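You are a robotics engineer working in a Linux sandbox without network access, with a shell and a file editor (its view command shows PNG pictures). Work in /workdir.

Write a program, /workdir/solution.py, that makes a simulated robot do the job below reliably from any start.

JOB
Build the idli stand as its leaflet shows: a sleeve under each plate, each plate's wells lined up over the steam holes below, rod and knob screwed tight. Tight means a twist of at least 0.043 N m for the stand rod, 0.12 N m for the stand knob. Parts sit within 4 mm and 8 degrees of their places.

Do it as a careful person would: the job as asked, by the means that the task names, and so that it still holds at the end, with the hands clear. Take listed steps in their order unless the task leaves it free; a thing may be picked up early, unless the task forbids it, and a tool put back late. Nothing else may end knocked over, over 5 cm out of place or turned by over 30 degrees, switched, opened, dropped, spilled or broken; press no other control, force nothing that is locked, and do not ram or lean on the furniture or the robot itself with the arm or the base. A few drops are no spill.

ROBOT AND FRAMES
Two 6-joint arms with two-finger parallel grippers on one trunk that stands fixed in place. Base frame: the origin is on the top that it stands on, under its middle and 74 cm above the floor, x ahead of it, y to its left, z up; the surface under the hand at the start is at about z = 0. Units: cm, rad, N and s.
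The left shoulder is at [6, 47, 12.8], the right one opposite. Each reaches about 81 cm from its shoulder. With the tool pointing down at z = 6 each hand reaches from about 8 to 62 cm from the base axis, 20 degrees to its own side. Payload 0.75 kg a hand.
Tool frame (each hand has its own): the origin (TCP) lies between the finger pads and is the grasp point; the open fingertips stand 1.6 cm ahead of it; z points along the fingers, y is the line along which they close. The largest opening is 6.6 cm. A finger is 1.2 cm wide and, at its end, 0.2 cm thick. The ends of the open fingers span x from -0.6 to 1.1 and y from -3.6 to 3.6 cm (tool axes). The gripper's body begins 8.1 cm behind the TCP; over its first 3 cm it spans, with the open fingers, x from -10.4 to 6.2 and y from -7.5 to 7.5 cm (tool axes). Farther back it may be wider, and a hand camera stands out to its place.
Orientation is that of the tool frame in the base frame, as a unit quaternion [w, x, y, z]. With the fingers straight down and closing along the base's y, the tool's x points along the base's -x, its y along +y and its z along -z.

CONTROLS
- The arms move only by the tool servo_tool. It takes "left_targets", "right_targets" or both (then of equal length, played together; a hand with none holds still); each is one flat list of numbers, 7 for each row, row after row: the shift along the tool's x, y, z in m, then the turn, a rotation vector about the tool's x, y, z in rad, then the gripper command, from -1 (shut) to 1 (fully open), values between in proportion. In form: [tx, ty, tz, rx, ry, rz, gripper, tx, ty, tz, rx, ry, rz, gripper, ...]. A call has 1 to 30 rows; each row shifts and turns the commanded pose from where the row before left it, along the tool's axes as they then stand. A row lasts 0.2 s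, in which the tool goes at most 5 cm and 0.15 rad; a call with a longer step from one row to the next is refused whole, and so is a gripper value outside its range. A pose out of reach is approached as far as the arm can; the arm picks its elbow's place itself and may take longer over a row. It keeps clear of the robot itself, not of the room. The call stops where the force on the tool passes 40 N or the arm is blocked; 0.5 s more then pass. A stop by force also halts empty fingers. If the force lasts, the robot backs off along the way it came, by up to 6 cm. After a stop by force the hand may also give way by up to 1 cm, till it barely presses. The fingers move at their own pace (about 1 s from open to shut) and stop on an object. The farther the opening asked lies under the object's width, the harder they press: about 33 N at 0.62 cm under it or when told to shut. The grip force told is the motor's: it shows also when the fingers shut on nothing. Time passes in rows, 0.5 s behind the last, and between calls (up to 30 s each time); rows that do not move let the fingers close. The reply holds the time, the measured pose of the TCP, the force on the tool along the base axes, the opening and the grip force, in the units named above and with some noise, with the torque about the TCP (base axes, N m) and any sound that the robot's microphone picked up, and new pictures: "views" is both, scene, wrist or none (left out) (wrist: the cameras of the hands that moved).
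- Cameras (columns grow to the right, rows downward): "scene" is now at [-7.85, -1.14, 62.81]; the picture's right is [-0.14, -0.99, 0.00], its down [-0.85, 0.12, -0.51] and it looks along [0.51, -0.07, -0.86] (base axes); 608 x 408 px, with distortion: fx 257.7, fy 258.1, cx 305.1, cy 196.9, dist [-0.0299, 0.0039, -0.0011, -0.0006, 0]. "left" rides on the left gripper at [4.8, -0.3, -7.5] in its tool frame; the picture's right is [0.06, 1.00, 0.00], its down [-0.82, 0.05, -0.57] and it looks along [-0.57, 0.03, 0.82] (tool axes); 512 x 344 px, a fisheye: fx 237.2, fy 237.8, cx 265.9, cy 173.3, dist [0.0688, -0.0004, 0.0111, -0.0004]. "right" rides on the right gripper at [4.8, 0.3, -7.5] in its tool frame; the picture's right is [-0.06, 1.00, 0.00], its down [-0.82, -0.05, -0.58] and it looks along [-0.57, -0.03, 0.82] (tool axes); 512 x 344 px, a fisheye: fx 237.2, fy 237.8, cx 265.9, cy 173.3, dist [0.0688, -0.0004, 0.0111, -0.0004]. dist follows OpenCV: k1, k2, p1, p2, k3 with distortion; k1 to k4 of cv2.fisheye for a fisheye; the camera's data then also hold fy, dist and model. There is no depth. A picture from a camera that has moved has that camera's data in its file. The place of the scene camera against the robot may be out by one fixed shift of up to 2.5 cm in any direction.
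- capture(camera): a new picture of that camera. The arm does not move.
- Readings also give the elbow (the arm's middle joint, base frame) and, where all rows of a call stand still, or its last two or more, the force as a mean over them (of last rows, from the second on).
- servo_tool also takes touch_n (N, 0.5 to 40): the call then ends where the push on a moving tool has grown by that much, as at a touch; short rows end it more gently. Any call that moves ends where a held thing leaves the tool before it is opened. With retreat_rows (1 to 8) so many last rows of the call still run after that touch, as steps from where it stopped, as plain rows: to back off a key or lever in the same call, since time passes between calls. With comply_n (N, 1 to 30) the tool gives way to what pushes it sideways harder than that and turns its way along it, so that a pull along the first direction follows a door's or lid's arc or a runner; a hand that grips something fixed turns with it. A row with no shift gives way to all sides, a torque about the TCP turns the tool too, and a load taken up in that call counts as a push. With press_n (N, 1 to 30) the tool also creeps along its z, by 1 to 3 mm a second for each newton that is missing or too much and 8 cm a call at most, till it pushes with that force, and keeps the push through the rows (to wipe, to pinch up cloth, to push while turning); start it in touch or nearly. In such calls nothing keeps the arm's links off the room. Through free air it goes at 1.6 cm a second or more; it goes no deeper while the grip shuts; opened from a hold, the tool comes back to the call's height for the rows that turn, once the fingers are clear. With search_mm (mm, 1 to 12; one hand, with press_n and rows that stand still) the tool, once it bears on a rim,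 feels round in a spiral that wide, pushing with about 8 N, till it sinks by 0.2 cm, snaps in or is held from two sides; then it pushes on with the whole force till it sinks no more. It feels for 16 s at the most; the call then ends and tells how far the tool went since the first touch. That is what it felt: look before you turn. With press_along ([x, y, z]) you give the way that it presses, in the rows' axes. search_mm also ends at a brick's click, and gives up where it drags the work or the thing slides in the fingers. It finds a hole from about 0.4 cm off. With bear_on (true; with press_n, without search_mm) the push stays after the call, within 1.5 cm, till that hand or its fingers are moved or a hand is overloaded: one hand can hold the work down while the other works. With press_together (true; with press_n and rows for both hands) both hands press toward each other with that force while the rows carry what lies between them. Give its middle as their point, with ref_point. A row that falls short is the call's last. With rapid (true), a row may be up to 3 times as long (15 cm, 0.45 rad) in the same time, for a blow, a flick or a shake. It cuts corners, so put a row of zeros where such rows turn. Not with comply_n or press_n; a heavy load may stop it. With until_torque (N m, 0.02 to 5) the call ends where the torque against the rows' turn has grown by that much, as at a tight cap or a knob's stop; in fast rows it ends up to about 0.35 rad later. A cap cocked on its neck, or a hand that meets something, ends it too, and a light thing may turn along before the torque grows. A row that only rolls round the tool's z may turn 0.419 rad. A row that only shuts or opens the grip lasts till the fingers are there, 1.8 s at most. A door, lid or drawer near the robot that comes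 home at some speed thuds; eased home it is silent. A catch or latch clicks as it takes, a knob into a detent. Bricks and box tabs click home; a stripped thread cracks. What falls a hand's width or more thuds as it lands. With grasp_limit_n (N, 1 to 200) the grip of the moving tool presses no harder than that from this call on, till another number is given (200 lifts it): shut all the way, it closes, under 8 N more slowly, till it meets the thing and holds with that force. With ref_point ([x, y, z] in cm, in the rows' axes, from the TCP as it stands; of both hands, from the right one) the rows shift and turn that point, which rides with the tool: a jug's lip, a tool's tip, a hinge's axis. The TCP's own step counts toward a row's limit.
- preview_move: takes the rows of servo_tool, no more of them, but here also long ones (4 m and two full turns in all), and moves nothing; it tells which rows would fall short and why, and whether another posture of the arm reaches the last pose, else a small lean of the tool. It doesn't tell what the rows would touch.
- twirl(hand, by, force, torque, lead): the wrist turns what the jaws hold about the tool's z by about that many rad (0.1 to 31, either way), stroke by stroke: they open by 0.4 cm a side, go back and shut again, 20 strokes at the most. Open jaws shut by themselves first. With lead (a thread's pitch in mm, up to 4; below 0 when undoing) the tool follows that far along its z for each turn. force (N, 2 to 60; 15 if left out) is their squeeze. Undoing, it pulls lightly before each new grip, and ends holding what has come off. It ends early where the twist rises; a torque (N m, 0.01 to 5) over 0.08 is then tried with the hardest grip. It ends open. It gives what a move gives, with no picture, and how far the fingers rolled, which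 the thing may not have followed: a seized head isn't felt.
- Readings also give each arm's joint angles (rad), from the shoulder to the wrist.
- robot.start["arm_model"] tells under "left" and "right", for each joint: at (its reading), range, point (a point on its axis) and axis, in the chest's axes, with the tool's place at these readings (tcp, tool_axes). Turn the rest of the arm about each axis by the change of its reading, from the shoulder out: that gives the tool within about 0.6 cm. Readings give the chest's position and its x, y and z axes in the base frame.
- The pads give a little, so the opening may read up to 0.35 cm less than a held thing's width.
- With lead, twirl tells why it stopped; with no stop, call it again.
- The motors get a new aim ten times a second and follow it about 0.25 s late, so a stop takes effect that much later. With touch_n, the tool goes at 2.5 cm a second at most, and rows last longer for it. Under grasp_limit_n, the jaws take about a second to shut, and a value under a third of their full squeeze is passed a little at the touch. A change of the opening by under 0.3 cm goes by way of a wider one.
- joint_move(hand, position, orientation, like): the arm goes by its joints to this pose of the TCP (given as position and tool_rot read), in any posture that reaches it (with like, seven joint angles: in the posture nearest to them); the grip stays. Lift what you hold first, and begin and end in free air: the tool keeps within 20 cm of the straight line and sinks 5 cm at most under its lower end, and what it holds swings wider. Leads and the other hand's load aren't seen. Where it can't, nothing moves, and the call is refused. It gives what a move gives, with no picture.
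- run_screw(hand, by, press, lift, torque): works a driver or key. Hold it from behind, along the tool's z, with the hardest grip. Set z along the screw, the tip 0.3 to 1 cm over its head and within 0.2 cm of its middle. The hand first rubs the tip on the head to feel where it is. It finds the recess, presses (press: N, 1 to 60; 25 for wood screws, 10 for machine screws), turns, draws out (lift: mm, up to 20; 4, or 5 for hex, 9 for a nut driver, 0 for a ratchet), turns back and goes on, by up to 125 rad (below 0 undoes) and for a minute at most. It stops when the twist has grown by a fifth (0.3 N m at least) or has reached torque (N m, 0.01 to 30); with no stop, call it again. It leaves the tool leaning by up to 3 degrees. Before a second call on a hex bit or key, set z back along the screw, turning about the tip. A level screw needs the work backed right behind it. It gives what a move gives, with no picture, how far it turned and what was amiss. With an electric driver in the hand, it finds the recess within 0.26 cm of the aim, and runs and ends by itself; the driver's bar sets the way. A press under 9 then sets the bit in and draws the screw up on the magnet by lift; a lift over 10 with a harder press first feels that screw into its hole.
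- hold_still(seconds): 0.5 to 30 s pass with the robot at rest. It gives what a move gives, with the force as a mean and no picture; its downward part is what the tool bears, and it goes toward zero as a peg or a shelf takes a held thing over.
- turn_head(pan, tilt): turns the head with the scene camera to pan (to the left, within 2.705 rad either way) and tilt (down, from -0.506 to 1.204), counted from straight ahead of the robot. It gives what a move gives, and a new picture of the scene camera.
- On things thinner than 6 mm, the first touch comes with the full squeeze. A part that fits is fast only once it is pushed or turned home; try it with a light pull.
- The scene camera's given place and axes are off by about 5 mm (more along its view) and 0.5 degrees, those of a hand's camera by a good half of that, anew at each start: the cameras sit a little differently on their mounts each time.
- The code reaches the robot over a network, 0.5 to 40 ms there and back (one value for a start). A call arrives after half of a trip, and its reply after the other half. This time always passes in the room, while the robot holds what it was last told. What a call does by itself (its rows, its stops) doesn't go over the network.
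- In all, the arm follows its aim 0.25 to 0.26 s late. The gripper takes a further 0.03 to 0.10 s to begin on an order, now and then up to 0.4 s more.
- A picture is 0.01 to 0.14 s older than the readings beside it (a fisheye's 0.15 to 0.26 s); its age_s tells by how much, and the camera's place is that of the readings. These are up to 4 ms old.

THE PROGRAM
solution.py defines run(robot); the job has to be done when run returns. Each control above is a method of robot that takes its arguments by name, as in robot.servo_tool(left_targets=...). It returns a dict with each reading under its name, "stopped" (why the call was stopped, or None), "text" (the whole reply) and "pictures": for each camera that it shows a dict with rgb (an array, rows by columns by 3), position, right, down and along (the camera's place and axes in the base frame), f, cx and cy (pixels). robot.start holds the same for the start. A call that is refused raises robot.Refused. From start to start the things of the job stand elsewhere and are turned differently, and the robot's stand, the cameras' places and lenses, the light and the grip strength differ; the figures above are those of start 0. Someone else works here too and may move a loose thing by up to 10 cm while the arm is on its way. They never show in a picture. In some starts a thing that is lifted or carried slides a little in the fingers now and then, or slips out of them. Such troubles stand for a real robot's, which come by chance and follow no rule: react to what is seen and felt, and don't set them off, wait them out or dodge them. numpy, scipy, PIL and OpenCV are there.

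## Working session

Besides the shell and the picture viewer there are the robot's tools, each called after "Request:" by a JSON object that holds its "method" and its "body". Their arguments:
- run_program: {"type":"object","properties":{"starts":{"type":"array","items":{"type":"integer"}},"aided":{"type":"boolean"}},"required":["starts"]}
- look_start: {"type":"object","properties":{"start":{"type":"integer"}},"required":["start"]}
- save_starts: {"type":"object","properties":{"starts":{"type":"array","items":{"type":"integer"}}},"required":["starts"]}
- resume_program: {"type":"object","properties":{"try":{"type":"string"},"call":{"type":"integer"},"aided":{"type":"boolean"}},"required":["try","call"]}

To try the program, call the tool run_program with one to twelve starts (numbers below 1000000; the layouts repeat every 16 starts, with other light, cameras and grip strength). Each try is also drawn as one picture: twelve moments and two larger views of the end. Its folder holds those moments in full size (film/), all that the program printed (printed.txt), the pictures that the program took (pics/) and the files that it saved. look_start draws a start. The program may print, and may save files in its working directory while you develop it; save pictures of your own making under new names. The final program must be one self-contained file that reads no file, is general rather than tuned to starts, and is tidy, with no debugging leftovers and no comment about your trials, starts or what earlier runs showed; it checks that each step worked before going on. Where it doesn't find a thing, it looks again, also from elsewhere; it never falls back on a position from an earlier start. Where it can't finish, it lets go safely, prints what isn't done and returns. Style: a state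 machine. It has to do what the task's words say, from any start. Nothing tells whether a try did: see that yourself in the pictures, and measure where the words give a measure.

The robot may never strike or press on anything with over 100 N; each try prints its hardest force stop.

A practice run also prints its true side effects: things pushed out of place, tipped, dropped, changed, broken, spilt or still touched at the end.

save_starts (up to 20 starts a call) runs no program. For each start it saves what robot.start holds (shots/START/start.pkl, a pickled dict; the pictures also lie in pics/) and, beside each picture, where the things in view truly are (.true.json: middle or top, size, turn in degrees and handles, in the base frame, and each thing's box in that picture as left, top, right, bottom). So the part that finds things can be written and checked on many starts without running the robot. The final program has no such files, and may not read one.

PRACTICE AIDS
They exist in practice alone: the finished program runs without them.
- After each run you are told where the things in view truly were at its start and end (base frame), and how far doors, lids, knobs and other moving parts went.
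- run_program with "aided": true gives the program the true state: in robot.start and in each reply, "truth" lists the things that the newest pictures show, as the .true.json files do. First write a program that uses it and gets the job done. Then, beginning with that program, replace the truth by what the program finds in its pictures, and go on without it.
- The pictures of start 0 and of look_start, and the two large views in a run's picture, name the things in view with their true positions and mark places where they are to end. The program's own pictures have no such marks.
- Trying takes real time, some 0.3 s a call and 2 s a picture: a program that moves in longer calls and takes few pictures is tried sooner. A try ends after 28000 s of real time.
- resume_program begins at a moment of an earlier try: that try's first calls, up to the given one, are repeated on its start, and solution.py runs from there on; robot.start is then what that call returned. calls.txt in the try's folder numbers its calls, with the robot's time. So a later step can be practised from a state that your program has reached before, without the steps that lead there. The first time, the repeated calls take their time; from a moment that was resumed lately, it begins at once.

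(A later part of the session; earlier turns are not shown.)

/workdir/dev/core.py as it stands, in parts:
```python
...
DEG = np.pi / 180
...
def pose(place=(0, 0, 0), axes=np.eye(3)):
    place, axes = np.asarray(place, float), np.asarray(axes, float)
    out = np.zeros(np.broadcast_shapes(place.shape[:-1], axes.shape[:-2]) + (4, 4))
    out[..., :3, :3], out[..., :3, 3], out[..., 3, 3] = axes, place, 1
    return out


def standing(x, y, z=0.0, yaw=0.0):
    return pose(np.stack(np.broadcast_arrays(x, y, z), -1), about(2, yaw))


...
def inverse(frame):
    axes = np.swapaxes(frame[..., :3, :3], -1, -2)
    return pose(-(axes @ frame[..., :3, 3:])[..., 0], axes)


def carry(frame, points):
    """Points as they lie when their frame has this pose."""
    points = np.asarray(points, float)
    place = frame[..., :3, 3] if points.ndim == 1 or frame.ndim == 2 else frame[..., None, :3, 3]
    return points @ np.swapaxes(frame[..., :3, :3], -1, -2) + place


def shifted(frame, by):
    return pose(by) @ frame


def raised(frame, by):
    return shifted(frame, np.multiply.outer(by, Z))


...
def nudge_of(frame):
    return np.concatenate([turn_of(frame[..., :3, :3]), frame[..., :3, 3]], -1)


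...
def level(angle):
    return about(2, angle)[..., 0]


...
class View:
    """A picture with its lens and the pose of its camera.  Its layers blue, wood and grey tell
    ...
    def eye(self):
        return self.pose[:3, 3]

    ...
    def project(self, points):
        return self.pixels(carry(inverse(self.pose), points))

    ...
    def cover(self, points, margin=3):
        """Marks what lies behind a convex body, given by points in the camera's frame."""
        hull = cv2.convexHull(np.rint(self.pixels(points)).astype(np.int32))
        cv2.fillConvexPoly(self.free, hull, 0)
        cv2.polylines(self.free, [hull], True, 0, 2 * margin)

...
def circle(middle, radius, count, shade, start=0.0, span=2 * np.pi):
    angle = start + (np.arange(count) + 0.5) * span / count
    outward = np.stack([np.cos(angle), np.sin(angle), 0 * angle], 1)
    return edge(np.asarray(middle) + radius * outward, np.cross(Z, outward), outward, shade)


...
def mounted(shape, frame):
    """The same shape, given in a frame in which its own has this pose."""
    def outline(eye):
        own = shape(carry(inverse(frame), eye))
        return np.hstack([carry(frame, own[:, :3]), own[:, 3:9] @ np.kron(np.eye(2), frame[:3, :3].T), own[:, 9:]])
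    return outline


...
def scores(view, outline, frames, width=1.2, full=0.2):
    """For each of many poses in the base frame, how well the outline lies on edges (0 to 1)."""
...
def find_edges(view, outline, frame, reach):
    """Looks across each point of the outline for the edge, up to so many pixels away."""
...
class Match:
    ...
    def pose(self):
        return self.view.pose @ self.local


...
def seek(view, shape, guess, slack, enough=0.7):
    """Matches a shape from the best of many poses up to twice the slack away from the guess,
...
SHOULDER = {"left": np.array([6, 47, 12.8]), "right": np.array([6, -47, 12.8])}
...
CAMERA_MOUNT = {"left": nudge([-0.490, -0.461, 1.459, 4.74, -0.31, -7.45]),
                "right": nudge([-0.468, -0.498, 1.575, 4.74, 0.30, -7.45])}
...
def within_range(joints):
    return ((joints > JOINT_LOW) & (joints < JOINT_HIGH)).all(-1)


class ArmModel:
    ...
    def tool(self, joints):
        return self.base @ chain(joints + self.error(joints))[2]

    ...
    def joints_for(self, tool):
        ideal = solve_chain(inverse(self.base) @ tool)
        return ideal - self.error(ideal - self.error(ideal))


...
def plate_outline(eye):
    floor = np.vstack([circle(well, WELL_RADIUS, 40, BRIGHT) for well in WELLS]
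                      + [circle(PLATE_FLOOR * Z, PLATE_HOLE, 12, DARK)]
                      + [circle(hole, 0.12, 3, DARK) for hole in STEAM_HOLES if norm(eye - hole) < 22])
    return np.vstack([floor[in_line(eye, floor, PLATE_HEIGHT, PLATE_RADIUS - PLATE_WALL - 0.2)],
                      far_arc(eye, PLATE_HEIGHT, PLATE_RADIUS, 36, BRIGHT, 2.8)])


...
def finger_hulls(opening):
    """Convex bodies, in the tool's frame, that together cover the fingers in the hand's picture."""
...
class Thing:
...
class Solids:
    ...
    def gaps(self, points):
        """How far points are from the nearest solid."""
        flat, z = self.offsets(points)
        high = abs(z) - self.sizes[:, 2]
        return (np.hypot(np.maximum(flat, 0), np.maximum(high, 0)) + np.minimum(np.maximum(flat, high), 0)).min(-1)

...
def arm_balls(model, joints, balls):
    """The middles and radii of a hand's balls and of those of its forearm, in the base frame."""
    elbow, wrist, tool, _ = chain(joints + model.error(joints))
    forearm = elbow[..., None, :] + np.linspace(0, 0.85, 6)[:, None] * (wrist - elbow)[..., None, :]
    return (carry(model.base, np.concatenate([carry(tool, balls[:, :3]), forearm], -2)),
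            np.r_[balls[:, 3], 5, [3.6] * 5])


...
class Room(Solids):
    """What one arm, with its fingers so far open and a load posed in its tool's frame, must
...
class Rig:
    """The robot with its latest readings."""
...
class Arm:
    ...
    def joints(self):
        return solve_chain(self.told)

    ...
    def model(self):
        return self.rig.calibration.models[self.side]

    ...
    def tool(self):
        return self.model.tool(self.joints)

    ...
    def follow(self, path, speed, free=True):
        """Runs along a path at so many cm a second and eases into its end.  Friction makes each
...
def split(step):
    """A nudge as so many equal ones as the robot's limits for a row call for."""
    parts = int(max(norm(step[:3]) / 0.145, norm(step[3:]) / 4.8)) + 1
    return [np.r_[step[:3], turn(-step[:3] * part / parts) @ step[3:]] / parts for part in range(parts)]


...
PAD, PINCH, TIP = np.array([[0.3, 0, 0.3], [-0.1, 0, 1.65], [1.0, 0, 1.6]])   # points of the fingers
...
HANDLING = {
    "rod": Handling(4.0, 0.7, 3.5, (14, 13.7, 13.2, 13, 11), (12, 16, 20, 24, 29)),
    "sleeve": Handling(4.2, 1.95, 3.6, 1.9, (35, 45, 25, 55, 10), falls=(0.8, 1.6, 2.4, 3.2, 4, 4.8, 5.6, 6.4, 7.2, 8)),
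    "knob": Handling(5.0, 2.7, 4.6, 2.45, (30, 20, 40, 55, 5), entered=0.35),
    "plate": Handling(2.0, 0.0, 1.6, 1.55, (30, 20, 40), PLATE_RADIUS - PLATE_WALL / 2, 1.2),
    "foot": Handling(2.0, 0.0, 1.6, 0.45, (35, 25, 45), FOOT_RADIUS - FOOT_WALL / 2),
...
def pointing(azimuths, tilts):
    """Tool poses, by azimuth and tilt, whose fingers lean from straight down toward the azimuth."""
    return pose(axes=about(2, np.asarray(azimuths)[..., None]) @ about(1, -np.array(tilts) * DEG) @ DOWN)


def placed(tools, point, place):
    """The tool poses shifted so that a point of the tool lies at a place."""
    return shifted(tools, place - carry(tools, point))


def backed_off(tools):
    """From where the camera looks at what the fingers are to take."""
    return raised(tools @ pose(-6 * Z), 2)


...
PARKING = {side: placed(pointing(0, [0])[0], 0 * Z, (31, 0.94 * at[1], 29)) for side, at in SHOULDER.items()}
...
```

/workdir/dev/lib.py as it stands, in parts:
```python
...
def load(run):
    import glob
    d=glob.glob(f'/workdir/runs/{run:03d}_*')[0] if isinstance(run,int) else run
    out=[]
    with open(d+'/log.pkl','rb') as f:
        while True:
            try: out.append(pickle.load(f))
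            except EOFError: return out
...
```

```bash
cd /workdir; cat src/70_bench.py src/42_things.py; sed -n 1,82p src/30_model.py
```

```text
# --------------------------------------------------------------------------- what lies where

# The parts in the order in which they go on the foot, and the heights at which they come to rest.
ORDER = ["rod"] + ["sleeve", "plate"] * 6 + ["knob"]
SEATS = [1.2] + [low + 3.1 * storey for storey in range(6) for low in (BOSS_TOP, 3.4)] + [21.2]
SCREWED_IN = 0.6             # how far rod and knob sink as they are screwed tight


def are_twins(one, other):
    """Whether two findings must be one and the same part."""
    alike = one.small and other.small or one.kind == other.kind
    return alike and (one.kind == "rod" or apart(one.middle, other.middle) < one.radius + other.radius - 0.3)


class Bench:
    """What is known of the things on the table."""

    def __init__(self):
        self.area = self.holder = self.leaflet = self.foot = None
        self.fittings = [Thing("mast", np.eye(4))] + [Thing("pedestal", standing(*at[:2])) for at in SHOULDER.values()]
        self.bounds = [Thing("pole", np.eye(4))]
        self.loose, self.stack = [], []
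        self.rod_in_holder = True

    @property
    def things(self):
        return self.bounds + self.solids

    @property
    def solids(self):
        known = [self.holder, self.leaflet, self.foot]
        return self.fittings + [thing for thing in known if thing] + self.loose + self.stack

    @property
    def plates(self):
        return [part for part in self.stack if part.kind == "plate"]

    @property
    def rod_top(self):
        return carry(self.stack[0].pose, ROD_LENGTH * Z)

    def besides(self, *left_out):
        return [thing for thing in self.solids if thing not in left_out]

    def supports(self, below=np.inf):
        """The bodies on which a fallen part may rest, as far as they begin below a height."""
        return Solids([thing for thing in self.besides(self.leaflet, *self.stack[:1])
                       if thing.place[2] < below and not thing.small and thing.kind != "rod"])

    def enter(self, part):
        """Notes a part that has been examined, in the stead of what was thought to be there."""
        twins = [old for old in self.loose if are_twins(old, part)]
        part.examined, part.failures = True, max([0] + [old.failures for old in twins if old.kind == part.kind])
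        self.loose = [old for old in self.loose if old not in twins] + [part]

    def move_stand(self, place):
        for thing in [self.foot] + self.stack:
            thing.pose[:2, 3] = place[:2]

    def frame(self, view):
        """Finds the table and the walls round it."""
        self.area = find_table(view)
        if not self.area:
            raise Trouble("the table is not in sight")
        _, back, right, left = self.area
        self.bounds[1:] = [Thing("wall", standing(back, 0)), Thing("wall", standing(0, right, 0, -np.pi / 2)),
                           Thing("wall", standing(0, max(left, 62), 0, np.pi / 2))]

    def survey(self, view):
        """Brings all up to date from a picture of the whole table."""
        if len(self.plates) < 2:
            self.holder = find_holder(view, self.area) or self.holder
        if self.holder and not self.leaflet:
            x, y, _ = self.holder.place
            self.leaflet = find_leaflet(view, (x - 6, x + 18, y - 16, y + 16))
        self.take_in(view, self.area)

    def on_table(self, area):
        return np.clip(area, np.repeat(self.area[::2], 2), np.repeat(self.area[1::2], 2))

    def take_in(self, view, area):
        """Brings the stand and the loose parts up to date from a picture of an area."""
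        self.follow_stack(view)
        self.holder = self.holder or find_holder(view, area)
        fixed = self.besides(*self.fittings, *self.loose, *([] if self.plates else [self.foot, *self.stack]))
        found = [Thing("plate", fit.pose) for fit in find_plates(view.without(fixed), area)]
        if self.rod_in_holder and self.holder:
            found.append(Thing("rod", self.holder.pose @ pose(SOCKET + BOARD[2] * Z)))
        if not self.plates:
            self.follow_foot(view.without(self.fittings + fixed + found), area)
        others = self.besides(self.holder, *self.loose) + found
        if self.stack and self.stack[-1].small:     # no small part is wanted next
            found += [part for part in self.loose if part.small]
        else:
            found += find_small_parts(view, area, others, self.holder)
        clear, kept = view.without(others), []
        for old in self.loose:
            twins = [new for new in found if are_twins(old, new)]
            for twin in twins:
                twin.failures = old.failures * (twin.kind == old.kind)
            pixels = view.project(old.middle + 0.6 * old.radius * level(AZIMUTHS[::3]) + 0.8 * old.depth * Z)
            bare = old.kind != "rod" and clear.shows(pixels).all() and sample(view.grey, pixels).mean() < 0.2
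            if old.examined or not twins and not bare:
                found, kept = [new for new in found if new not in twins], kept + [old]
        self.loose = found + kept

    def follow_foot(self, view, area):
        fit = find_foot(view, area)
        if fit and not self.foot:
            self.foot = Thing("foot", standing(*fit.pose[:2, 3]))
        elif fit and apart(fit.pose[:3, 3], self.foot.place) > 0.6:
            self.move_stand(fit.pose[:3, 3])

    def follow_stack(self, view):
        if self.plates:
            top = self.plates[-1]
            fits = find_plates(view, around(top.place, 20), height=top.place[2])
            fit = min((fit for fit in fits if abs(fit.pose[2, 3] - top.place[2]) < 0.8),
                      key=lambda fit: apart(fit.pose[:3, 3], top.place), default=None)
            if fit and apart(fit.pose[:3, 3], top.place) > 0.8:
                self.move_stand(fit.pose[:3, 3])
                top.pose = standing(*top.place, heading(fit.pose[:, 0]))


# A solid is an upright box whose sides are pushed out by a radius, and which is hollow within a
# wall: middle (3), half size (3), radius, thickness of the wall.

def cylinder(radius, low, high, x=0.0, y=0.0):
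    return [x, y, (low + high) / 2, 0, 0, (high - low) / 2, radius, 99]


def box(low, high):
    return [*(np.add(low, high) / 2), *(np.subtract(high, low) / 2), 0, 99]


def dish(radius, floor, rim, wall):
    return [cylinder(radius, 0, rim)[:-1] + [wall], cylinder(radius, 0, floor)]


def surface(solid):
    """Points whose hull is the solid."""
    core = np.array(list(itertools.product(np.linspace(-1, 1, 7), repeat=3))) * solid[3:6]
    ring = solid[6] * level(np.arange(16 if solid[6] else 1) * np.pi / 8)
    return (np.unique(core, axis=0)[:, None] + ring + solid[:3]).reshape(-1, 3)


BODIES = {
    "plate": dish(PLATE_RADIUS, PLATE_FLOOR, PLATE_HEIGHT, PLATE_WALL),
    "sleeve": [cylinder(SLEEVE_RADIUS, 0, SLEEVE_HEIGHT)],
    "knob": [cylinder(KNOB_RADIUS, 0, KNOB_HEIGHT)],
    "foot": dish(FOOT_RADIUS, FOOT_FLOOR, FOOT_RIM, FOOT_WALL) + [cylinder(BOSS_RADIUS, 0, BOSS_TOP)],
    "rod": [cylinder(ROD_RADIUS, 0, ROD_LENGTH)],
    "holder": [box(BOARD * (-1, -1, 0), BOARD), cylinder(SOCKET_RADIUS, 0, SOCKET_TOP, *SOCKET[:2])]
              + [cylinder(PEG_RADIUS, 0, PEG_TOP, *peg) for peg in PEGS],
    "leaflet": [box((0, -LEAFLET_WIDTH / 2, 0), (6, LEAFLET_WIDTH / 2, LEAFLET_LENGTH))],
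    "wall": [box((0, -200, -20), (40, 200, 200))],
    "mast": [cylinder(5.1, 0, 3.4), cylinder(4.4, 0, 6.5), cylinder(3.6, 0, 11)],
    "pole": [cylinder(3.2, 10 * i, 10 * i + 10, 0.8 - 1.6 * i) for i in range(1, 7)],
    "turning hand": [cylinder(9, 26, 30), cylinder(13, 29, 46)],
    "pedestal": [cylinder(11, 0, 7), cylinder(7, 0, 19)],
}


@dataclass(eq=False)
class Thing:
    kind: str
    pose: np.ndarray
    failures: int = 0        # tries to take it
    examined: bool = False   # whether its pose is known from a close look

    @property
    def body(self):
        return np.array(BODIES[self.kind])

    @property
    def place(self):
        return self.pose[:3, 3]

    @property
    def middle(self):
        return carry(self.pose, self.body[0, :3])

    @property
    def radius(self):
        return self.body[0, 6]

    @property
    def small(self):
        return self.kind in ("sleeve", "knob")

    @property
    def lying(self):
        return abs(self.pose[2, 2]) < 0.7

    @property
    def overturned(self):
        return self.pose[2, 2] <= -0.7

    @property
    def depth(self):
        """How far below its middle it rests."""
        return self.radius if self.lying else self.body[0, 5]

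    @property
    def frame(self):
        """A frame in its middle, with z out of its upper side and, if it is lying, x along its axis."""
        axis = self.pose[:3, 2]
        ahead, up = (axis, unit(Z - axis[2] * axis)) if self.lying else (self.pose[:3, 0], np.sign(axis[2]) * axis)
        up = up if up[2] < np.cos(2.5 * DEG) else Z
        left = unit(np.cross(up, ahead))
        return pose(self.middle, np.array([np.cross(left, up), left, up]).T)

    @property
    def askew(self):
        return self.frame[2, 2] < 1


class Solids:
    """The bodies of some things."""

    def __init__(self, things):
        solids = [(inverse(thing.pose @ pose(solid[:3])), solid[3:]) for thing in things for solid in thing.body]
        self.frames, self.sizes = (np.array(column, np.float32) for column in zip(*solids))

    def offsets(self, points):
        """How far points lie beside each solid, and how far above its middle."""
        local = np.asarray(points, np.float32) @ self.frames[:, :3, :3].transpose(2, 1, 0).reshape(3, -1)
        x, y, z = np.moveaxis(local.reshape(*local.shape[:-1], 3, -1) + self.frames[:, :3, 3].T, -2, 0)
        half_x, half_y, _, radius, wall = self.sizes.T
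        out = np.hypot(np.maximum(abs(x) - half_x, 0), np.maximum(abs(y) - half_y, 0)) - radius
        return np.maximum(out, -out - wall), z

    def gaps(self, points):
        """How far points are from the nearest solid."""
        flat, z = self.offsets(points)
        high = abs(z) - self.sizes[:, 2]
        return (np.hypot(np.maximum(flat, 0), np.maximum(high, 0)) + np.minimum(np.maximum(flat, high), 0)).min(-1)

    def tops(self, points):
        """The places on the table or on the solids that lie straight over or under some points."""
        flat, z = self.offsets(points * (X + Y))
        return points * (X + Y) + np.where(flat <= 0, self.sizes[:, 2] - z, 0).max(-1)[..., None] * Z


# ------------------------------------------------------------------------------ arm geometry

UPPER_ARM, FOREARM, HAND = np.hypot(30, 6), 30.0, 19.97
ELBOW_BEND = np.arctan2(6, 30)
DOWN = np.diag([-1.0, 1.0, -1.0])
WRIST_TO_TOOL = about(1, -np.pi / 2) @ DOWN
SHOULDER = {"left": np.array([6, 47, 12.8]), "right": np.array([6, -47, 12.8])}
JOINT_LOW = np.array([-2.9, -1.7, 0.42, -2.6, 0.2, -2.9])
JOINT_HIGH = np.array([2.9, 1.15, 2.9, 2.6, 2.05, 2.9])
CAMERA_MOUNT = {"left": nudge([-0.490, -0.461, 1.459, 4.74, -0.31, -7.45]),
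                "right": nudge([-0.468, -0.498, 1.575, 4.74, 0.30, -7.45])}
FULL_OPENING = 6.6


def chain(joints):
    """Elbow, wrist, tool pose and joint axes of an ideal arm whose shoulder is the origin."""
    q = np.moveaxis(np.asarray(joints, float), -1, 0)
    waist = about(2, q[0])
    elbow = (waist @ about(1, q[1] + ELBOW_BEND - np.pi / 2))[..., 0] * UPPER_ARM
    forearm = waist @ about(1, q[1] + q[2] - np.pi / 2) @ about(0, q[3])
    wrist = elbow + forearm[..., 0] * FOREARM
    hand = forearm @ about(1, q[4]) @ about(0, q[5])
    axes = [waist[..., 2], waist[..., 1], waist[..., 1], forearm[..., 0], forearm[..., 1], hand[..., 0]]
    return elbow, wrist, pose(wrist + hand[..., 0] * HAND, hand @ WRIST_TO_TOOL), np.stack(axes, -2)


def solve_chain(tool):
    """The joints of the ideal arm for a tool pose; not a number where it is out of reach."""
    wrist = tool[..., :3, 3] - tool[..., :3, 2] * HAND
    reach = norm(wrist, axis=-1)
    cosine = (reach ** 2 - UPPER_ARM ** 2 - FOREARM ** 2) / (2 * UPPER_ARM * FOREARM)
    bend = np.where(cosine < 1, np.arccos(np.clip(cosine, -1, 1)), np.nan)
    rise = np.arcsin(wrist[..., 2] / reach) + np.arctan2(FOREARM * np.sin(bend),
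                                                         UPPER_ARM + FOREARM * np.cos(bend))
    waist = np.arctan2(wrist[..., 1], wrist[..., 0])
    forearm = about(2, waist) @ about(1, bend - rise)
    m = np.swapaxes(forearm, -1, -2) @ tool[..., :3, :3] @ WRIST_TO_TOOL.T
    return np.stack([waist, np.pi / 2 - ELBOW_BEND - rise, bend + ELBOW_BEND,
                     np.arctan2(m[..., 1, 0], -m[..., 2, 0]), np.arccos(np.clip(m[..., 0, 0], -1, 1)),
                     np.arctan2(m[..., 0, 1], m[..., 0, 2])], -1)


def weight_on(joints):
    """Roughly the torque (N m) that the arm's own weight puts on each joint."""
    elbow, wrist, tool, axes = chain(joints)
    hand = 0.8 * 0.4 * (tool[..., :3, 3] - wrist)
    forearm = hand + (0.8 + 0.3) * (wrist - elbow)
    whole = forearm + (0.8 + 0.6 + 0.25) * elbow
    levers = np.stack([whole, whole, forearm, hand, hand, hand], -2)
    return 0.0981 * (np.cross(levers, -Z) * axes).sum(-1)


def within_range(joints):
    return ((joints > JOINT_LOW) & (joints < JOINT_HIGH)).all(-1)


class ArmModel:
    """Where tool and camera truly are for given readings.  Its numbers are the joints' offsets
    (6), their give under load (6), the error of the arm's base (6) and of the camera's mount (6)."""

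    SPREAD = np.r_[np.array([1.5, 1.2, 1.2, 4, 1.5, 3, 0.01, 0.12, 0.2, 0.7, 0.7, 0.01,
                             0.3, 0.3, 0.3]) * DEG, 0.5, 0.5, 0.4, [0.3 * DEG] * 3, [0.3] * 3]

    def __init__(self, side, numbers=np.zeros(24)):
        self.side, self.numbers = side, numbers
        self.base = shifted(nudge(numbers[12:18]), SHOULDER[side])
        self.mount = CAMERA_MOUNT[side] @ nudge(numbers[18:])

    def error(self, joints):
        return self.numbers[:6] + self.numbers[6:12] * weight_on(joints)

    def tool(self, joints):
        return self.base @ chain(joints + self.error(joints))[2]

    def camera(self, joints):
        return self.tool(joints) @ self.mount

    def joints_for(self, tool):
        ideal = solve_chain(inverse(self.base) @ tool)
        return ideal - self.error(ideal - self.error(ideal))
```

```bash
cd /workdir; python3 - <<'E'
import cv2,numpy as np
def sheet(names,out,cols):
    ims=[]
    for n in names:
        im=cv2.imread(f'runs/049_start25/pics/{n}.png'); im=cv2.resize(im,(512,344)); cv2.putText(im,n,(4,16),0,0.55,(0,255,255),2); ims.append(im)
    cv2.imwrite(out,np.vstack([np.hstack(ims[i:i+cols]) for i in range(0,len(ims),cols)]))
sheet(['555_left','560_left','561_left','567_left','568_left','700_left','703_left','614_right','618_right'],'pics/a.png',3)
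sheet(['637_left','639_left','642_left','985_left','1005_left','998_right'],'pics/b.png',3)
E
python3 - <<'E'
import json,glob,os
import numpy as np
fs=sorted(glob.glob('/workdir/runs/049_start25/pics/*.png'),key=lambda f:int(os.path.basename(f).split('_')[0]))
for f in fs:
    n=int(os.path.basename(f).split('_')[0])
    if 385<=n<=520:
        j=json.load(open(f[:-4]+'.json')) if os.path.exists(f[:-4]+'.json') else {}
        if 'scene' in f: print(os.path.basename(f)[:-4],end=' | ')
        else: print(os.path.basename(f)[:-4],np.round(j.get('position',[0]),1).tolist(),np.round(j.get('along',[0]),2).tolist())
E
sed -n 1,282p src/20_camera.py | sed -n '1,100p;160,282p'; sed -n 1,45p src/40_parts.py
```

```text
385_left [27.0, -1.1, 24.8] [-0.25, -0.95, -0.17]
387_left [26.9, -1.1, 24.8] [-0.25, -0.95, -0.17]
389_left [26.8, -1.1, 26.4] [-0.25, -0.95, -0.2]
394_left [20.9, -2.9, 26.8] [-0.25, -0.95, -0.19]
397_left [31.0, -3.1, 27.1] [-0.24, -0.95, -0.2]
402_left [26.9, -1.0, 26.1] [-0.25, -0.95, -0.21]
404_left [27.0, -1.1, 25.0] [-0.24, -0.95, -0.19]
406_left [27.0, -1.1, 24.8] [-0.24, -0.95, -0.18]
408_left [26.9, -1.1, 26.4] [-0.25, -0.95, -0.21]
411_left [20.6, -3.0, 26.8] [-0.25, -0.95, -0.2]
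414_left [31.0, -3.0, 27.1] [-0.23, -0.95, -0.2]
419_left [26.9, -1.0, 25.6] [-0.25, -0.95, -0.2]
421_left [26.9, -1.1, 24.9] [-0.25, -0.95, -0.19]
423_left [26.9, -1.1, 24.9] [-0.25, -0.95, -0.18]
425_left [26.9, -1.1, 26.8] [-0.25, -0.95, -0.21]
429_left [20.7, -2.9, 26.9] [-0.26, -0.95, -0.2]
432_left [31.0, -3.2, 27.0] [-0.24, -0.95, -0.21]
437_left [27.0, -1.0, 25.6] [-0.25, -0.95, -0.2]
439_left [26.9, -1.2, 25.0] [-0.25, -0.95, -0.19]
441_left [26.9, -1.2, 24.9] [-0.25, -0.95, -0.19]
443_left [26.8, -1.2, 26.7] [-0.25, -0.94, -0.22]
452_left [42.1, 13.1, 8.1] [-0.52, -0.82, -0.24]
455_scene | 457_right [18.3, -25.8, 12.6] [-0.66, 0.66, -0.36]
459_right [15.6, -23.1, 8.5] [-0.66, 0.66, -0.36]
464_right [15.8, -23.1, 12.3] [-0.65, 0.67, -0.36]
466_right [19.0, -16.1, 28.4] [0.05, 0.92, -0.39]
469_right [31.1, -16.0, 28.3] [0.03, 0.92, -0.4]
474_right [24.9, -17.6, 27.9] [0.04, 0.91, -0.42]
476_right [24.9, -17.7, 26.4] [0.04, 0.92, -0.4]
484_right [24.9, -21.9, 19.6] [0.03, 0.84, -0.54]
487_scene | 489_left [46.8, 35.9, 14.3] [0.46, -0.75, -0.47]
491_left [49.0, 33.5, 10.1] [0.46, -0.76, -0.46]
496_left [48.7, 33.6, 14.0] [0.47, -0.76, -0.46]
497_left [48.7, 33.6, 14.0] [0.47, -0.76, -0.46]
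500_scene | 502_left [20.4, -0.2, 32.2] [0.31, -0.86, -0.42]
504_left [12.3, -5.2, 29.0] [0.58, -0.72, -0.38]
509_left [20.8, 0.3, 28.5] [0.79, -0.49, -0.36]
511_left [20.8, 0.3, 26.9] [0.79, -0.49, -0.37]
518_left [17.9, 1.3, 21.1] [0.45, -0.76, -0.47]
520_scene | # ---------------------------------------------------------------------------------- pictures

class View:
    """A picture with its lens and the pose of its camera.  Its layers blue, wood and grey tell
    how much each pixel looks like the table, like the holder and like metal, plastic or paper."""

    def __init__(self, picture):
        self.rgb = np.asarray(picture["rgb"], np.float32)
        self.smooth = cv2.GaussianBlur(self.rgb, (0, 0), 0.7)
        tint = np.log((self.smooth[..., 2] + 12) / (self.smooth[..., 0] + 12))
        tint -= np.median(np.r_[tint[tint > 0.22], np.full(3000, 0.45)])
        self.blue, self.wood = np.interp(tint, [-0.36, -0.1], [0, 1]), np.interp(tint, [-1.0, -0.68], [1, 0])
        seam = np.minimum(*[cv2.dilate(layer, np.ones((5, 5))) for layer in (self.blue, self.wood)])
        self.grey = (1 - self.blue - self.wood) * (1 - seam)
        self.focal = np.array([picture["f"], picture.get("fy", picture["f"])])
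        self.middle = np.array([picture["cx"], picture["cy"]])
        self.lens = np.array(picture.get("dist", np.zeros(5)), float)
        self.fisheye = picture.get("model") == "fisheye"
        axes = np.array([picture["right"], picture["down"], picture["along"]], float).T
        self.told = self.pose = pose(picture["position"], turn(turn_of(axes)))
        self.free = np.zeros(self.rgb.shape[:2], np.uint8)
        self.free[2:-2, 2:-2] = 1
        self.glare = cv2.erode((self.smooth.min(-1) > 240).astype(np.float32), np.ones((5, 5)))
        self.arm = self.joints = None

    @property
    def eye(self):
        return self.pose[:3, 3]

    def pixels(self, points):
        """Where points given in the camera's frame show."""
        k = self.lens
        if self.fisheye:
            off = np.hypot(points[..., 0], points[..., 1]) + 1e-9
            angle = np.minimum(np.arctan2(off, points[..., 2]), 1.7)
            bent = angle * np.polyval([k[3], k[2], k[1], k[0], 1], angle * angle)
            return points[..., :2] * (bent / off)[..., None] * self.focal + self.middle
        x, y = (np.clip(points[..., i] / np.maximum(points[..., 2], 1e-3), -3, 3) for i in (0, 1))
        r2 = x * x + y * y
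        radial = np.polyval([k[4], k[1], k[0], 1], r2)
        flat = np.stack([x * radial + 2 * k[2] * x * y + k[3] * (r2 + 2 * x * x),
                         y * radial + 2 * k[3] * x * y + k[2] * (r2 + 2 * y * y)], -1)
        return flat * self.focal + self.middle

    def project(self, points):
        return self.pixels(carry(inverse(self.pose), points))

    def on_level(self, point, height):
        """The point at a height that shows where this one does."""
        return self.eye + (point - self.eye) * (height - self.eye[2]) / (point[2] - self.eye[2])

    def shows(self, pixels):
        """Which pixels lie in the picture and are not covered."""
        height, width = self.free.shape
        column = np.clip(np.rint(pixels[..., 0]), 0, width - 1).astype(int)
        row = np.clip(np.rint(pixels[..., 1]), 0, height - 1).astype(int)
        return self.free[row, column] > 0

    def tells(self, pixels):
        """Which pixels show and are not washed out by glare."""
        return self.shows(pixels) & (sample(self.glare, pixels) < 0.5)

    def cover(self, points, margin=3):
        """Marks what lies behind a convex body, given by points in the camera's frame."""
        hull = cv2.convexHull(np.rint(self.pixels(points)).astype(np.int32))
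        cv2.fillConvexPoly(self.free, hull, 0)
        cv2.polylines(self.free, [hull], True, 0, 2 * margin)

    def without(self, things):
        """The same view with what these things take up left out."""
        view = copy.copy(self)
        view.free = self.free.copy()
        for thing in things:
            for solid in thing.body:
                points = carry(inverse(self.pose) @ thing.pose, surface(solid))
                points = points[points[:, 2] > 0.25 * norm(points, axis=1)]
                if len(points):
                    view.cover(points, 1)
        return view

    def whitened(self):
        """The same view with table and holder made white, and highlights made dull."""
        view = copy.copy(self)
        view.smooth = np.dstack([255 - self.grey * (255 - np.minimum(self.smooth[..., 1], 170))] * 3)
        return view

    def colours(self, pixels):
        return np.stack([sample(self.smooth[..., c], pixels) for c in range(3)], -1)

    def plan(self, layer, xs, ys, height):
        """A layer of the picture as seen from above a level plane, and which of its points show."""
        pixels = self.project(np.stack(np.broadcast_arrays(xs[:, None], ys[None, :], height), -1))
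        return sample(layer, pixels), self.shows(pixels)


def sample(layer, pixels):
    return map_coordinates(layer, [pixels[..., 1], pixels[..., 0]], order=1, mode="nearest")


# An outline is an array with a row for each point of an edge: its place (3), the way along the
def trace(view, outline, frames):
    """The pixels of an outline, and their outward normals, for poses in the camera's frame."""
    axes = np.swapaxes(frames[..., :3, :3], -1, -2)
    points = outline[:, :3] @ axes + frames[..., None, :3, 3]
    pixels = view.pixels(points)
    along = view.pixels(points + 0.01 * outline[:, 3:6] @ axes) - pixels
    outward = view.pixels(points + 0.01 * outline[:, 6:9] @ axes) - pixels
    normals = unit(np.stack([along[..., 1], -along[..., 0]], -1))
    return pixels, normals * np.sign((normals * outward).sum(-1, keepdims=True))


def contrast(inside, outside, shade):
    """How strong an edge of the expected kind lies between two colours."""
    step = (inside - outside) / (0.5 * (inside + outside).mean(-1, keepdims=True) + 40)
    return np.where(shade == EITHER, norm(step, axis=-1) / np.sqrt(3),
                    shade * (step @ [0.5, 0.4, 0.1]))


def scores(view, outline, frames, width=1.2, full=0.2):
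    """For each of many poses in the base frame, how well the outline lies on edges (0 to 1)."""
    pixels, normals = trace(view, outline, inverse(view.pose) @ frames)
    strength = contrast(view.colours(pixels - width * normals),
                        view.colours(pixels + width * normals), outline[:, 9])
    shown = view.shows(pixels)
    total = (np.tanh(strength / full) * shown).sum(-1)
    return total / np.maximum(shown.sum(-1), 0.6 * len(outline))


def find_edges(view, outline, frame, reach):
    """Looks across each point of the outline for the edge, up to so many pixels away."""
    pixels, normals = trace(view, outline, frame)
    steps = np.arange(-reach - 1.25, reach + 1.26, 0.25)
    colours = view.colours(pixels[:, None] + steps[:, None] * normals[:, None])
    strength = contrast(colours[:, :-6], colours[:, 6:], outline[:, 9:])
    steps, rows = steps[3:-3], np.arange(len(outline))
    peak = (strength[:, 1:-1] > strength[:, :-2]) & (strength[:, 1:-1] >= strength[:, 2:])
    liking = np.sqrt(np.maximum(strength[:, 1:-1], 0)) * np.exp(-0.5 * (steps[1:-1] / reach) ** 2)
    best = (liking * peak).argmax(1) + 1
    before, top, after = (strength[rows, best + i] for i in (-1, 0, 1))
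    offset = steps[best] + 0.125 * np.clip((before - after) / (before - 2 * top + after - 1e-9), -1, 1)
    found = pixels + offset[:, None] * normals
    weight = np.clip((top - 0.025) / 0.08, 0, 1) * peak[rows, best - 1] * view.shows(found)
    return found, normals, weight, view.tells(pixels)


@dataclass
class Match:
    """A shape fitted to a picture."""
    view: View
    local: np.ndarray        # its pose in the camera's frame
    weight: np.ndarray       # information on a nudge of that pose
    shown: float             # share of the outline that is in sight
    quality: float           # share of that which lies on an edge

    @property
    def pose(self):
        return self.view.pose @ self.local


def match(view, shape, guess, slack, reaches=(5, 3, 2, 1.5), start=None):
    """Fits shape(eye), an outline, to the picture; slack tells how far each of its six
    coordinates may be from the guess."""
    first, frame = inverse(view.pose) @ np.array([guess, guess if start is None else start])
    prior = np.diag(np.r_[np.asarray(slack, float), 0.2] ** -2.0)
    swell = 0.0
    for reach in reaches:
        outline = shape(inverse(frame)[:3, 3])
        found, normals, strength, shown = find_edges(view, outline, frame, reach)
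        for scale in (max(reach / 2, 0.6), max(reach / 3, 0.5), max(reach / 4, 0.4)):
            points = carry(frame, outline[:, :3])
            pixels = view.pixels(points)
            miss = ((pixels - found) * normals).sum(1) + swell
            slope = np.stack([((view.pixels(points + 1e-4 * axis) - pixels) * normals).sum(1) / 1e-4
                              for axis in frame[:3, :3].T], 1)
            slope = np.hstack([np.cross(outline[:, :3], slope), slope, np.ones((len(miss), 1))])
            weight = strength / (1 + (miss / scale) ** 2) ** 2 / (2 * scale) ** 2
            information = slope.T @ (slope * weight[:, None])
            drift = np.r_[nudge_of(inverse(first) @ frame), swell]
            step = -np.linalg.solve(information + prior, slope.T @ (weight * miss) + prior @ drift)
            frame, swell = frame @ nudge(step), swell + step[6]
    tied = information[:6, 6]
    information = information[:6, :6] - np.outer(tied, tied) / (information[6, 6] + prior[6, 6])
    quality = float((strength * shown * (abs(miss) < 0.8)).sum() / max(shown.sum(), 1))
    return Match(view, frame, information, float(shown.mean()), quality)


SCATTER = np.vstack([np.zeros(6), 2 * qmc.Halton(6, scramble=False).random(160)[1:] - 1])


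def seek(view, shape, guess, slack, enough=0.7):
    """Matches a shape from the best of many poses up to twice the slack away from the guess,
    and from near the guess as well if the quality of that is not enough."""
    eye = carry(inverse(guess), view.eye)
    outline, slack, fits = shape(eye), np.asarray(slack, float), []
    blur = max(slack[3:].max(), slack[:2].max() * norm(outline[:, :3], axis=1).mean()) * view.focal[0] / norm(eye)
    for scales in ((2, 0.7), (0.9, 0.3)):
        best = guess
        for scale in scales:
            frames = best @ nudge(scale * slack * SCATTER)
            width = np.clip(0.15 * scale * blur, 1, 5)
            best = frames[scores(view, outline, frames, width).argmax()]
        fits.append(match(view, shape, guess, slack, (2.5 * width, width + 1, 1.5, 1.5), best))
        if fits[0].quality >= enough:
            break
    return max(fits, key=lambda fit: fit.quality)


def seek_thin(view, shape, guess, aside=1.1, rise=0.5):
    """Matches an end of the rod.  Its highlights look like edges, so the search goes in fine
    steps and asks for calm just outside the outline."""
    eye = carry(inverse(guess), view.eye)
    outline, pixel = shape(eye), norm(eye) / view.focal[0]
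    wider = outline.copy()
    wider[:, :3] += 3 * pixel * outline[:, 6:9]
    u, w = np.meshgrid(np.arange(-aside, aside, 0.5 * pixel), np.arange(-rise, rise, pixel))
    frames = guess @ pose(u.reshape(-1, 1) * level(heading(eye) + np.pi / 2) + w.reshape(-1, 1) * Z)
    marks = scores(view, outline, frames, 0.8, 0.1) - 0.6 * scores(view, wider, frames, 0.8, 0.1)
    best = frames[np.argmax(marks - 0.04 * ((u / aside) ** 2 + (w / rise) ** 2).ravel())]
    return match(view, shape, best, upright_within(0.15, 0.15), (1.3, 1.3))


def upright_within(shift, rise, yaw=0.3 * DEG):
    return [0.3 * DEG, 0.3 * DEG, yaw, shift, shift, rise]


# ----------------------------------------------------------------------- the shapes of things
# Each part's frame lies in the middle of its underside, with z up along its hole.

PLATE_RADIUS, PLATE_HEIGHT, PLATE_FLOOR, PLATE_WALL, PLATE_HOLE = 6.98, 2.4, 1.52, 0.27, 0.505
WELL_OFFSET, WELL_RADIUS, WELL_STEP = 3.85, 2.55, 120 * DEG
WELLS = [WELL_OFFSET * level(i * WELL_STEP) + PLATE_FLOOR * Z for i in range(3)]
STEAM_HOLES = [reach * level((i + 0.5) * WELL_STEP + aside * DEG) + PLATE_FLOOR * Z for i in range(3)
               for reach, aside in ((3.6, 0), (4.6, -5), (4.6, 5), (5.6, -9), (5.6, 0), (5.6, 9))]
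FOOT_RADIUS, FOOT_RIM, FOOT_FLOOR, FOOT_WALL = 5.8, 1.13, 0.38, 0.3
BOSS_RADIUS, BOSS_TOP, BOSS_HOLE = 1.32, 1.8, 0.36
SLEEVE_RADIUS, SLEEVE_HEIGHT, SLEEVE_HOLE = 1.1, 2.8, 0.4
ROD_RADIUS, ROD_LENGTH, THREAD_RADIUS, TIP_LENGTH, STUB_LENGTH = 0.4, 21.1, 0.3, 1.2, 1.2
KNOB_RADIUS, KNOB_HEIGHT, KNOB_BRIM, KNOB_CROWN, NECK_RADIUS, NECK_HEIGHT = 1.44, 3.2, 2.86, 1.06, 0.81, 1.76
BOARD, SOCKET, SOCKET_RADIUS, SOCKET_TOP = np.array([9.25, 4.2, 1.0]), np.array([-7.1, 0, 0]), 1.25, 4.0
PEGS, PEG_RADIUS, PEG_TOP = list(itertools.product((-2.8, 2.2, 7.2), (-2.4, 2.4))), 0.35, 2.2
LEAFLET_WIDTH, LEAFLET_LENGTH, LEAFLET_LEAN = 42.0, 31.5, 29 * DEG


def plate_outline(eye):
    floor = np.vstack([circle(well, WELL_RADIUS, 40, BRIGHT) for well in WELLS]
                      + [circle(PLATE_FLOOR * Z, PLATE_HOLE, 12, DARK)]
                      + [circle(hole, 0.12, 3, DARK) for hole in STEAM_HOLES if norm(eye - hole) < 22])
    return np.vstack([floor[in_line(eye, floor, PLATE_HEIGHT, PLATE_RADIUS - PLATE_WALL - 0.2)],
                      far_arc(eye, PLATE_HEIGHT, PLATE_RADIUS, 36, BRIGHT, 2.8)])


def boss_outline(eye):
    return np.vstack([circle(BOSS_TOP * Z, BOSS_RADIUS, 24, EITHER), circle(BOSS_TOP * Z, BOSS_HOLE, 12, DARK),
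                      limbs(eye, BOSS_RADIUS, FOOT_FLOOR + 0.2, BOSS_TOP - 0.2, 4, EITHER),
                      near_arc(eye, FOOT_FLOOR, BOSS_RADIUS, 8, EITHER)])


def foot_outline(eye):
    return np.vstack([circle(FOOT_RIM * Z, FOOT_RADIUS, 72, BRIGHT), boss_outline(eye)])


def sleeve_outline(eye):
    outline = [barrel(eye, SLEEVE_RADIUS, 0, SLEEVE_HEIGHT, 10, EITHER)]
    end = np.clip(eye[2], 0, SLEEVE_HEIGHT)
    if abs(eye[2] - end) > 0.15 * norm(eye):
        outline += [near_arc(eye, end, SLEEVE_RADIUS, 10, EITHER), circle(end * Z, SLEEVE_HOLE, 14, DARK)]
    return np.vstack(outline)
```

View /workdir/pics/a.png

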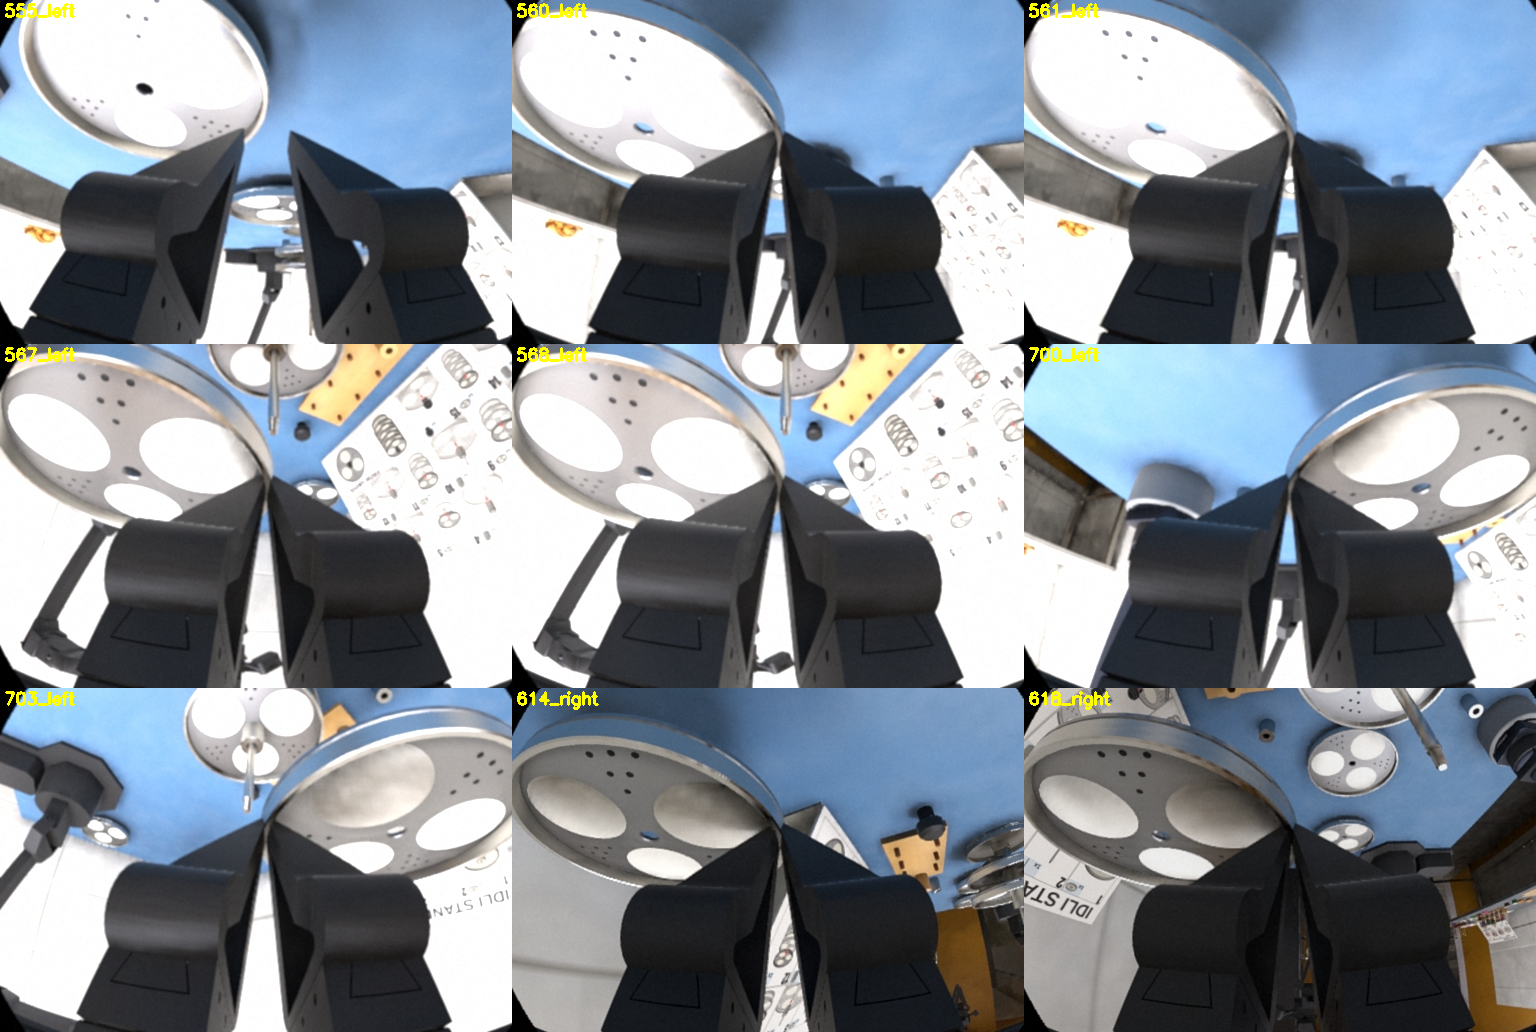

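View /workdir/pics/b.png

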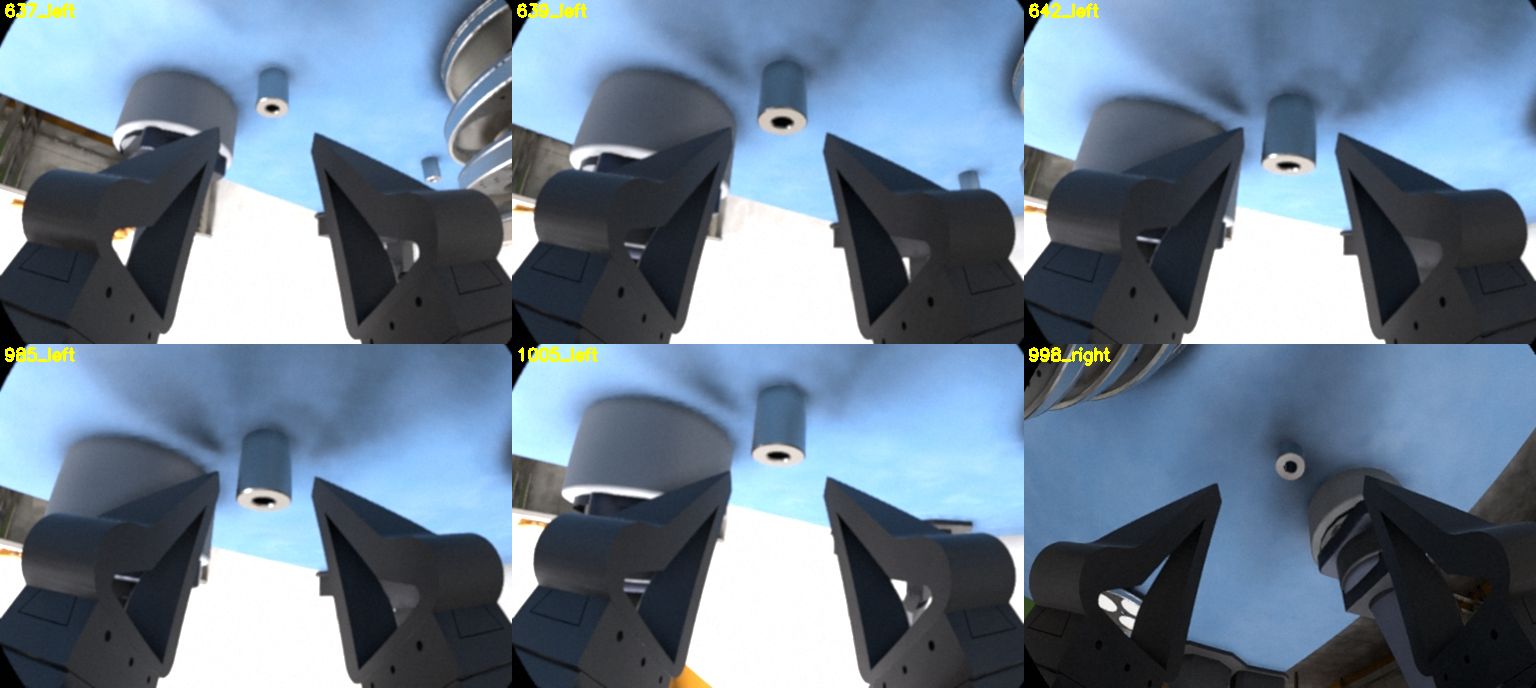

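```bash
cd /workdir; cat > solution.py <<'E'
import sys,pickle; sys.path.insert(0,'/workdir/dev')
from core import *
def run(robot):
    rig=Rig(robot); out=[]
    for arm in rig.arms:
        waist = arm.joints[0]
        drawn_in = placed(pointing(0, [0])[0], 0 * Z, (SHOULDER[arm.side] + 25 * level(waist)) * (1, 1, 0) + 29 * Z)
        arm.follow(arm.model.joints_for(np.array([drawn_in, PARKING[arm.side]])), 23)
    shown=0
    for arm,azs in zip(rig.arms,((225,240,195,270),(135,165,105))):
        room=Room(arm,[Thing("mast",np.eye(4)),Thing("pole",np.eye(4))],4.2)
        for az in azs:
          for tilt in (35,55):
            for x in (8.6,9.6,10.6,12):
                g=placed(pointing(az*DEG,[tilt])[0],PAD,np.array([x,-2.4,1.9]))
                j=arm.model.joints_for(g)
                if not within_range(j): continue
                T=[arm.model.tool(arm.joints),shifted(g,np.array([12,0,12])),backed_off(g),raised(g,3),g]
                st=[nudge_of(inverse(a)@b) for a,b in zip(T,T[1:])]
                rows=np.array([np.r_[s[3:]/100,s[:3],2*4.2/6.6-1] for s in st])
                try: r=robot.preview_move(**{arm.side+'_targets':rows.ravel().tolist()}); t=r['text']
                except robot.Refused as e: t='REF '+str(e)
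                m,rad=arm_balls(arm.model,j,room.balls); gp=room.gaps(m)-rad
                out.append((arm.side,az,tilt,x,gp,t))
    pickle.dump(out,open('prev.pkl','wb'))
E
cat > dev/tplate.py <<'E'
import sys; sys.path.insert(0,'/workdir/dev')
from core import *
import core,json,pickle
np.set_printoptions(precision=2,suppress=True,linewidth=200)
def getview(run,n):
    p=json.load(open(f'/workdir/runs/{run}/pics/{n}.json')); p['rgb']=cv2.imread(f'/workdir/runs/{run}/pics/{n}.png')[...,::-1]
    v=View(p); side=n.split('_')[1]; v.pose=CAMERA_MOUNT[side]
    for h in finger_hulls(0): v.cover(carry(inverse(CAMERA_MOUNT[side]),h))
    return v
if __name__=='__main__':
  res={}
  for n in ['560_left','567_left','573_left','496_left','502_left','700_left','703_left','614_right','618_right']:
    v=getview('049_start25',n); best=[]
    H=[]
    for side in (-1,1):
      for tilt in (20,25,30,35,40):
        t=placed(pointing(0,[tilt])[0],PINCH+side*HANDLING['plate'].rim*Y,1.55*Z); t=raised(t,1.55-carry(t,TIP)[2])
        for yaw in range(0,120,4): H.append(inverse(t)@standing(0,0,0,yaw*DEG))
    H=np.array(H); s=np.array([scores(v,plate_outline(carry(inverse(h),v.eye)),h[None],4)[0] for h in H])
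    fits=[seek(v,mounted(plate_outline,H[i]),np.eye(4),[3*DEG,4*DEG,3*DEG,.4,.3,.4]) for i in s.argsort()[::-1][:5]]
    k=int(np.argmax([f.quality for f in fits])); hold=fits[k].pose@H[s.argsort()[::-1][k]]
    o=plate_outline(carry(inverse(hold),v.eye)); found,nor,st,sh=find_edges(v,o,inverse(v.pose)@hold,1.5)
    print(n,[round(f.quality,2) for f in fits],'shown %.2f'%fits[k].shown,'strength mean %.2f'%st[sh].mean(),'wells %.2f rim %.2f'%(st[:-36][sh[:-36]].mean(),st[-36:][sh[-36:]].mean()))
    px=v.project(carry(hold,o[:,:3])); im=np.ascontiguousarray(v.rgb[...,::-1].astype(np.uint8))
    for p,a,b in zip(px,st,sh): cv2.circle(im,tuple(np.rint(p).astype(int)),2,(255,0,255) if not b else (0,200,0) if a>.5 else (0,0,255),-1)
    res[n]=(hold,im)
  pickle.dump({k:v[0] for k,v in res.items()},open('/tmp/holds.pkl','wb'))
  ims=[v[1] for v in res.values()]; cv2.imwrite('/workdir/pics/a.png',np.vstack([np.hstack(ims[i:i+3]) for i in range(0,9,3)]))
E
OMP_NUM_THREADS=1 timeout 100 python3 dev/tplate.py
```

```text
560_left [0.43, 0.39, 0.28, 0.25, 0.24] shown 0.46 strength mean 0.65 wells 0.61 rim 0.89
567_left [0.34, 0.53, 0.49, 0.27, 0.49] shown 0.65 strength mean 0.74 wells 0.81 rim 0.00
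573_left [0.39, 0.48, 0.48, 0.48, 0.25] shown 0.65 strength mean 0.71 wells 0.79 rim 0.00
496_left [0.39, 0.34, 0.24, 0.61, 0.49] shown 0.64 strength mean 0.78 wells 0.84 rim 0.33
502_left [0.38, 0.53, 0.36, 0.56, 0.24] shown 0.62 strength mean 0.75 wells 0.82 rim 0.00
700_left [0.58, 0.47, 0.25, 0.6, 0.21] shown 0.64 strength mean 0.85 wells 0.87 rim 0.61
703_left [0.53, 0.37, 0.55, 0.54, 0.38] shown 0.62 strength mean 0.78 wells 0.82 rim 0.02
614_right [0.22, 0.19, 0.39, 0.76, 0.19] shown 0.62 strength mean 0.80 wells 0.85 rim 0.36
618_right [0.28, 0.17, 0.41, 0.15, 0.26] shown 0.63 strength mean 0.59 wells 0.62 rim 0.27
```

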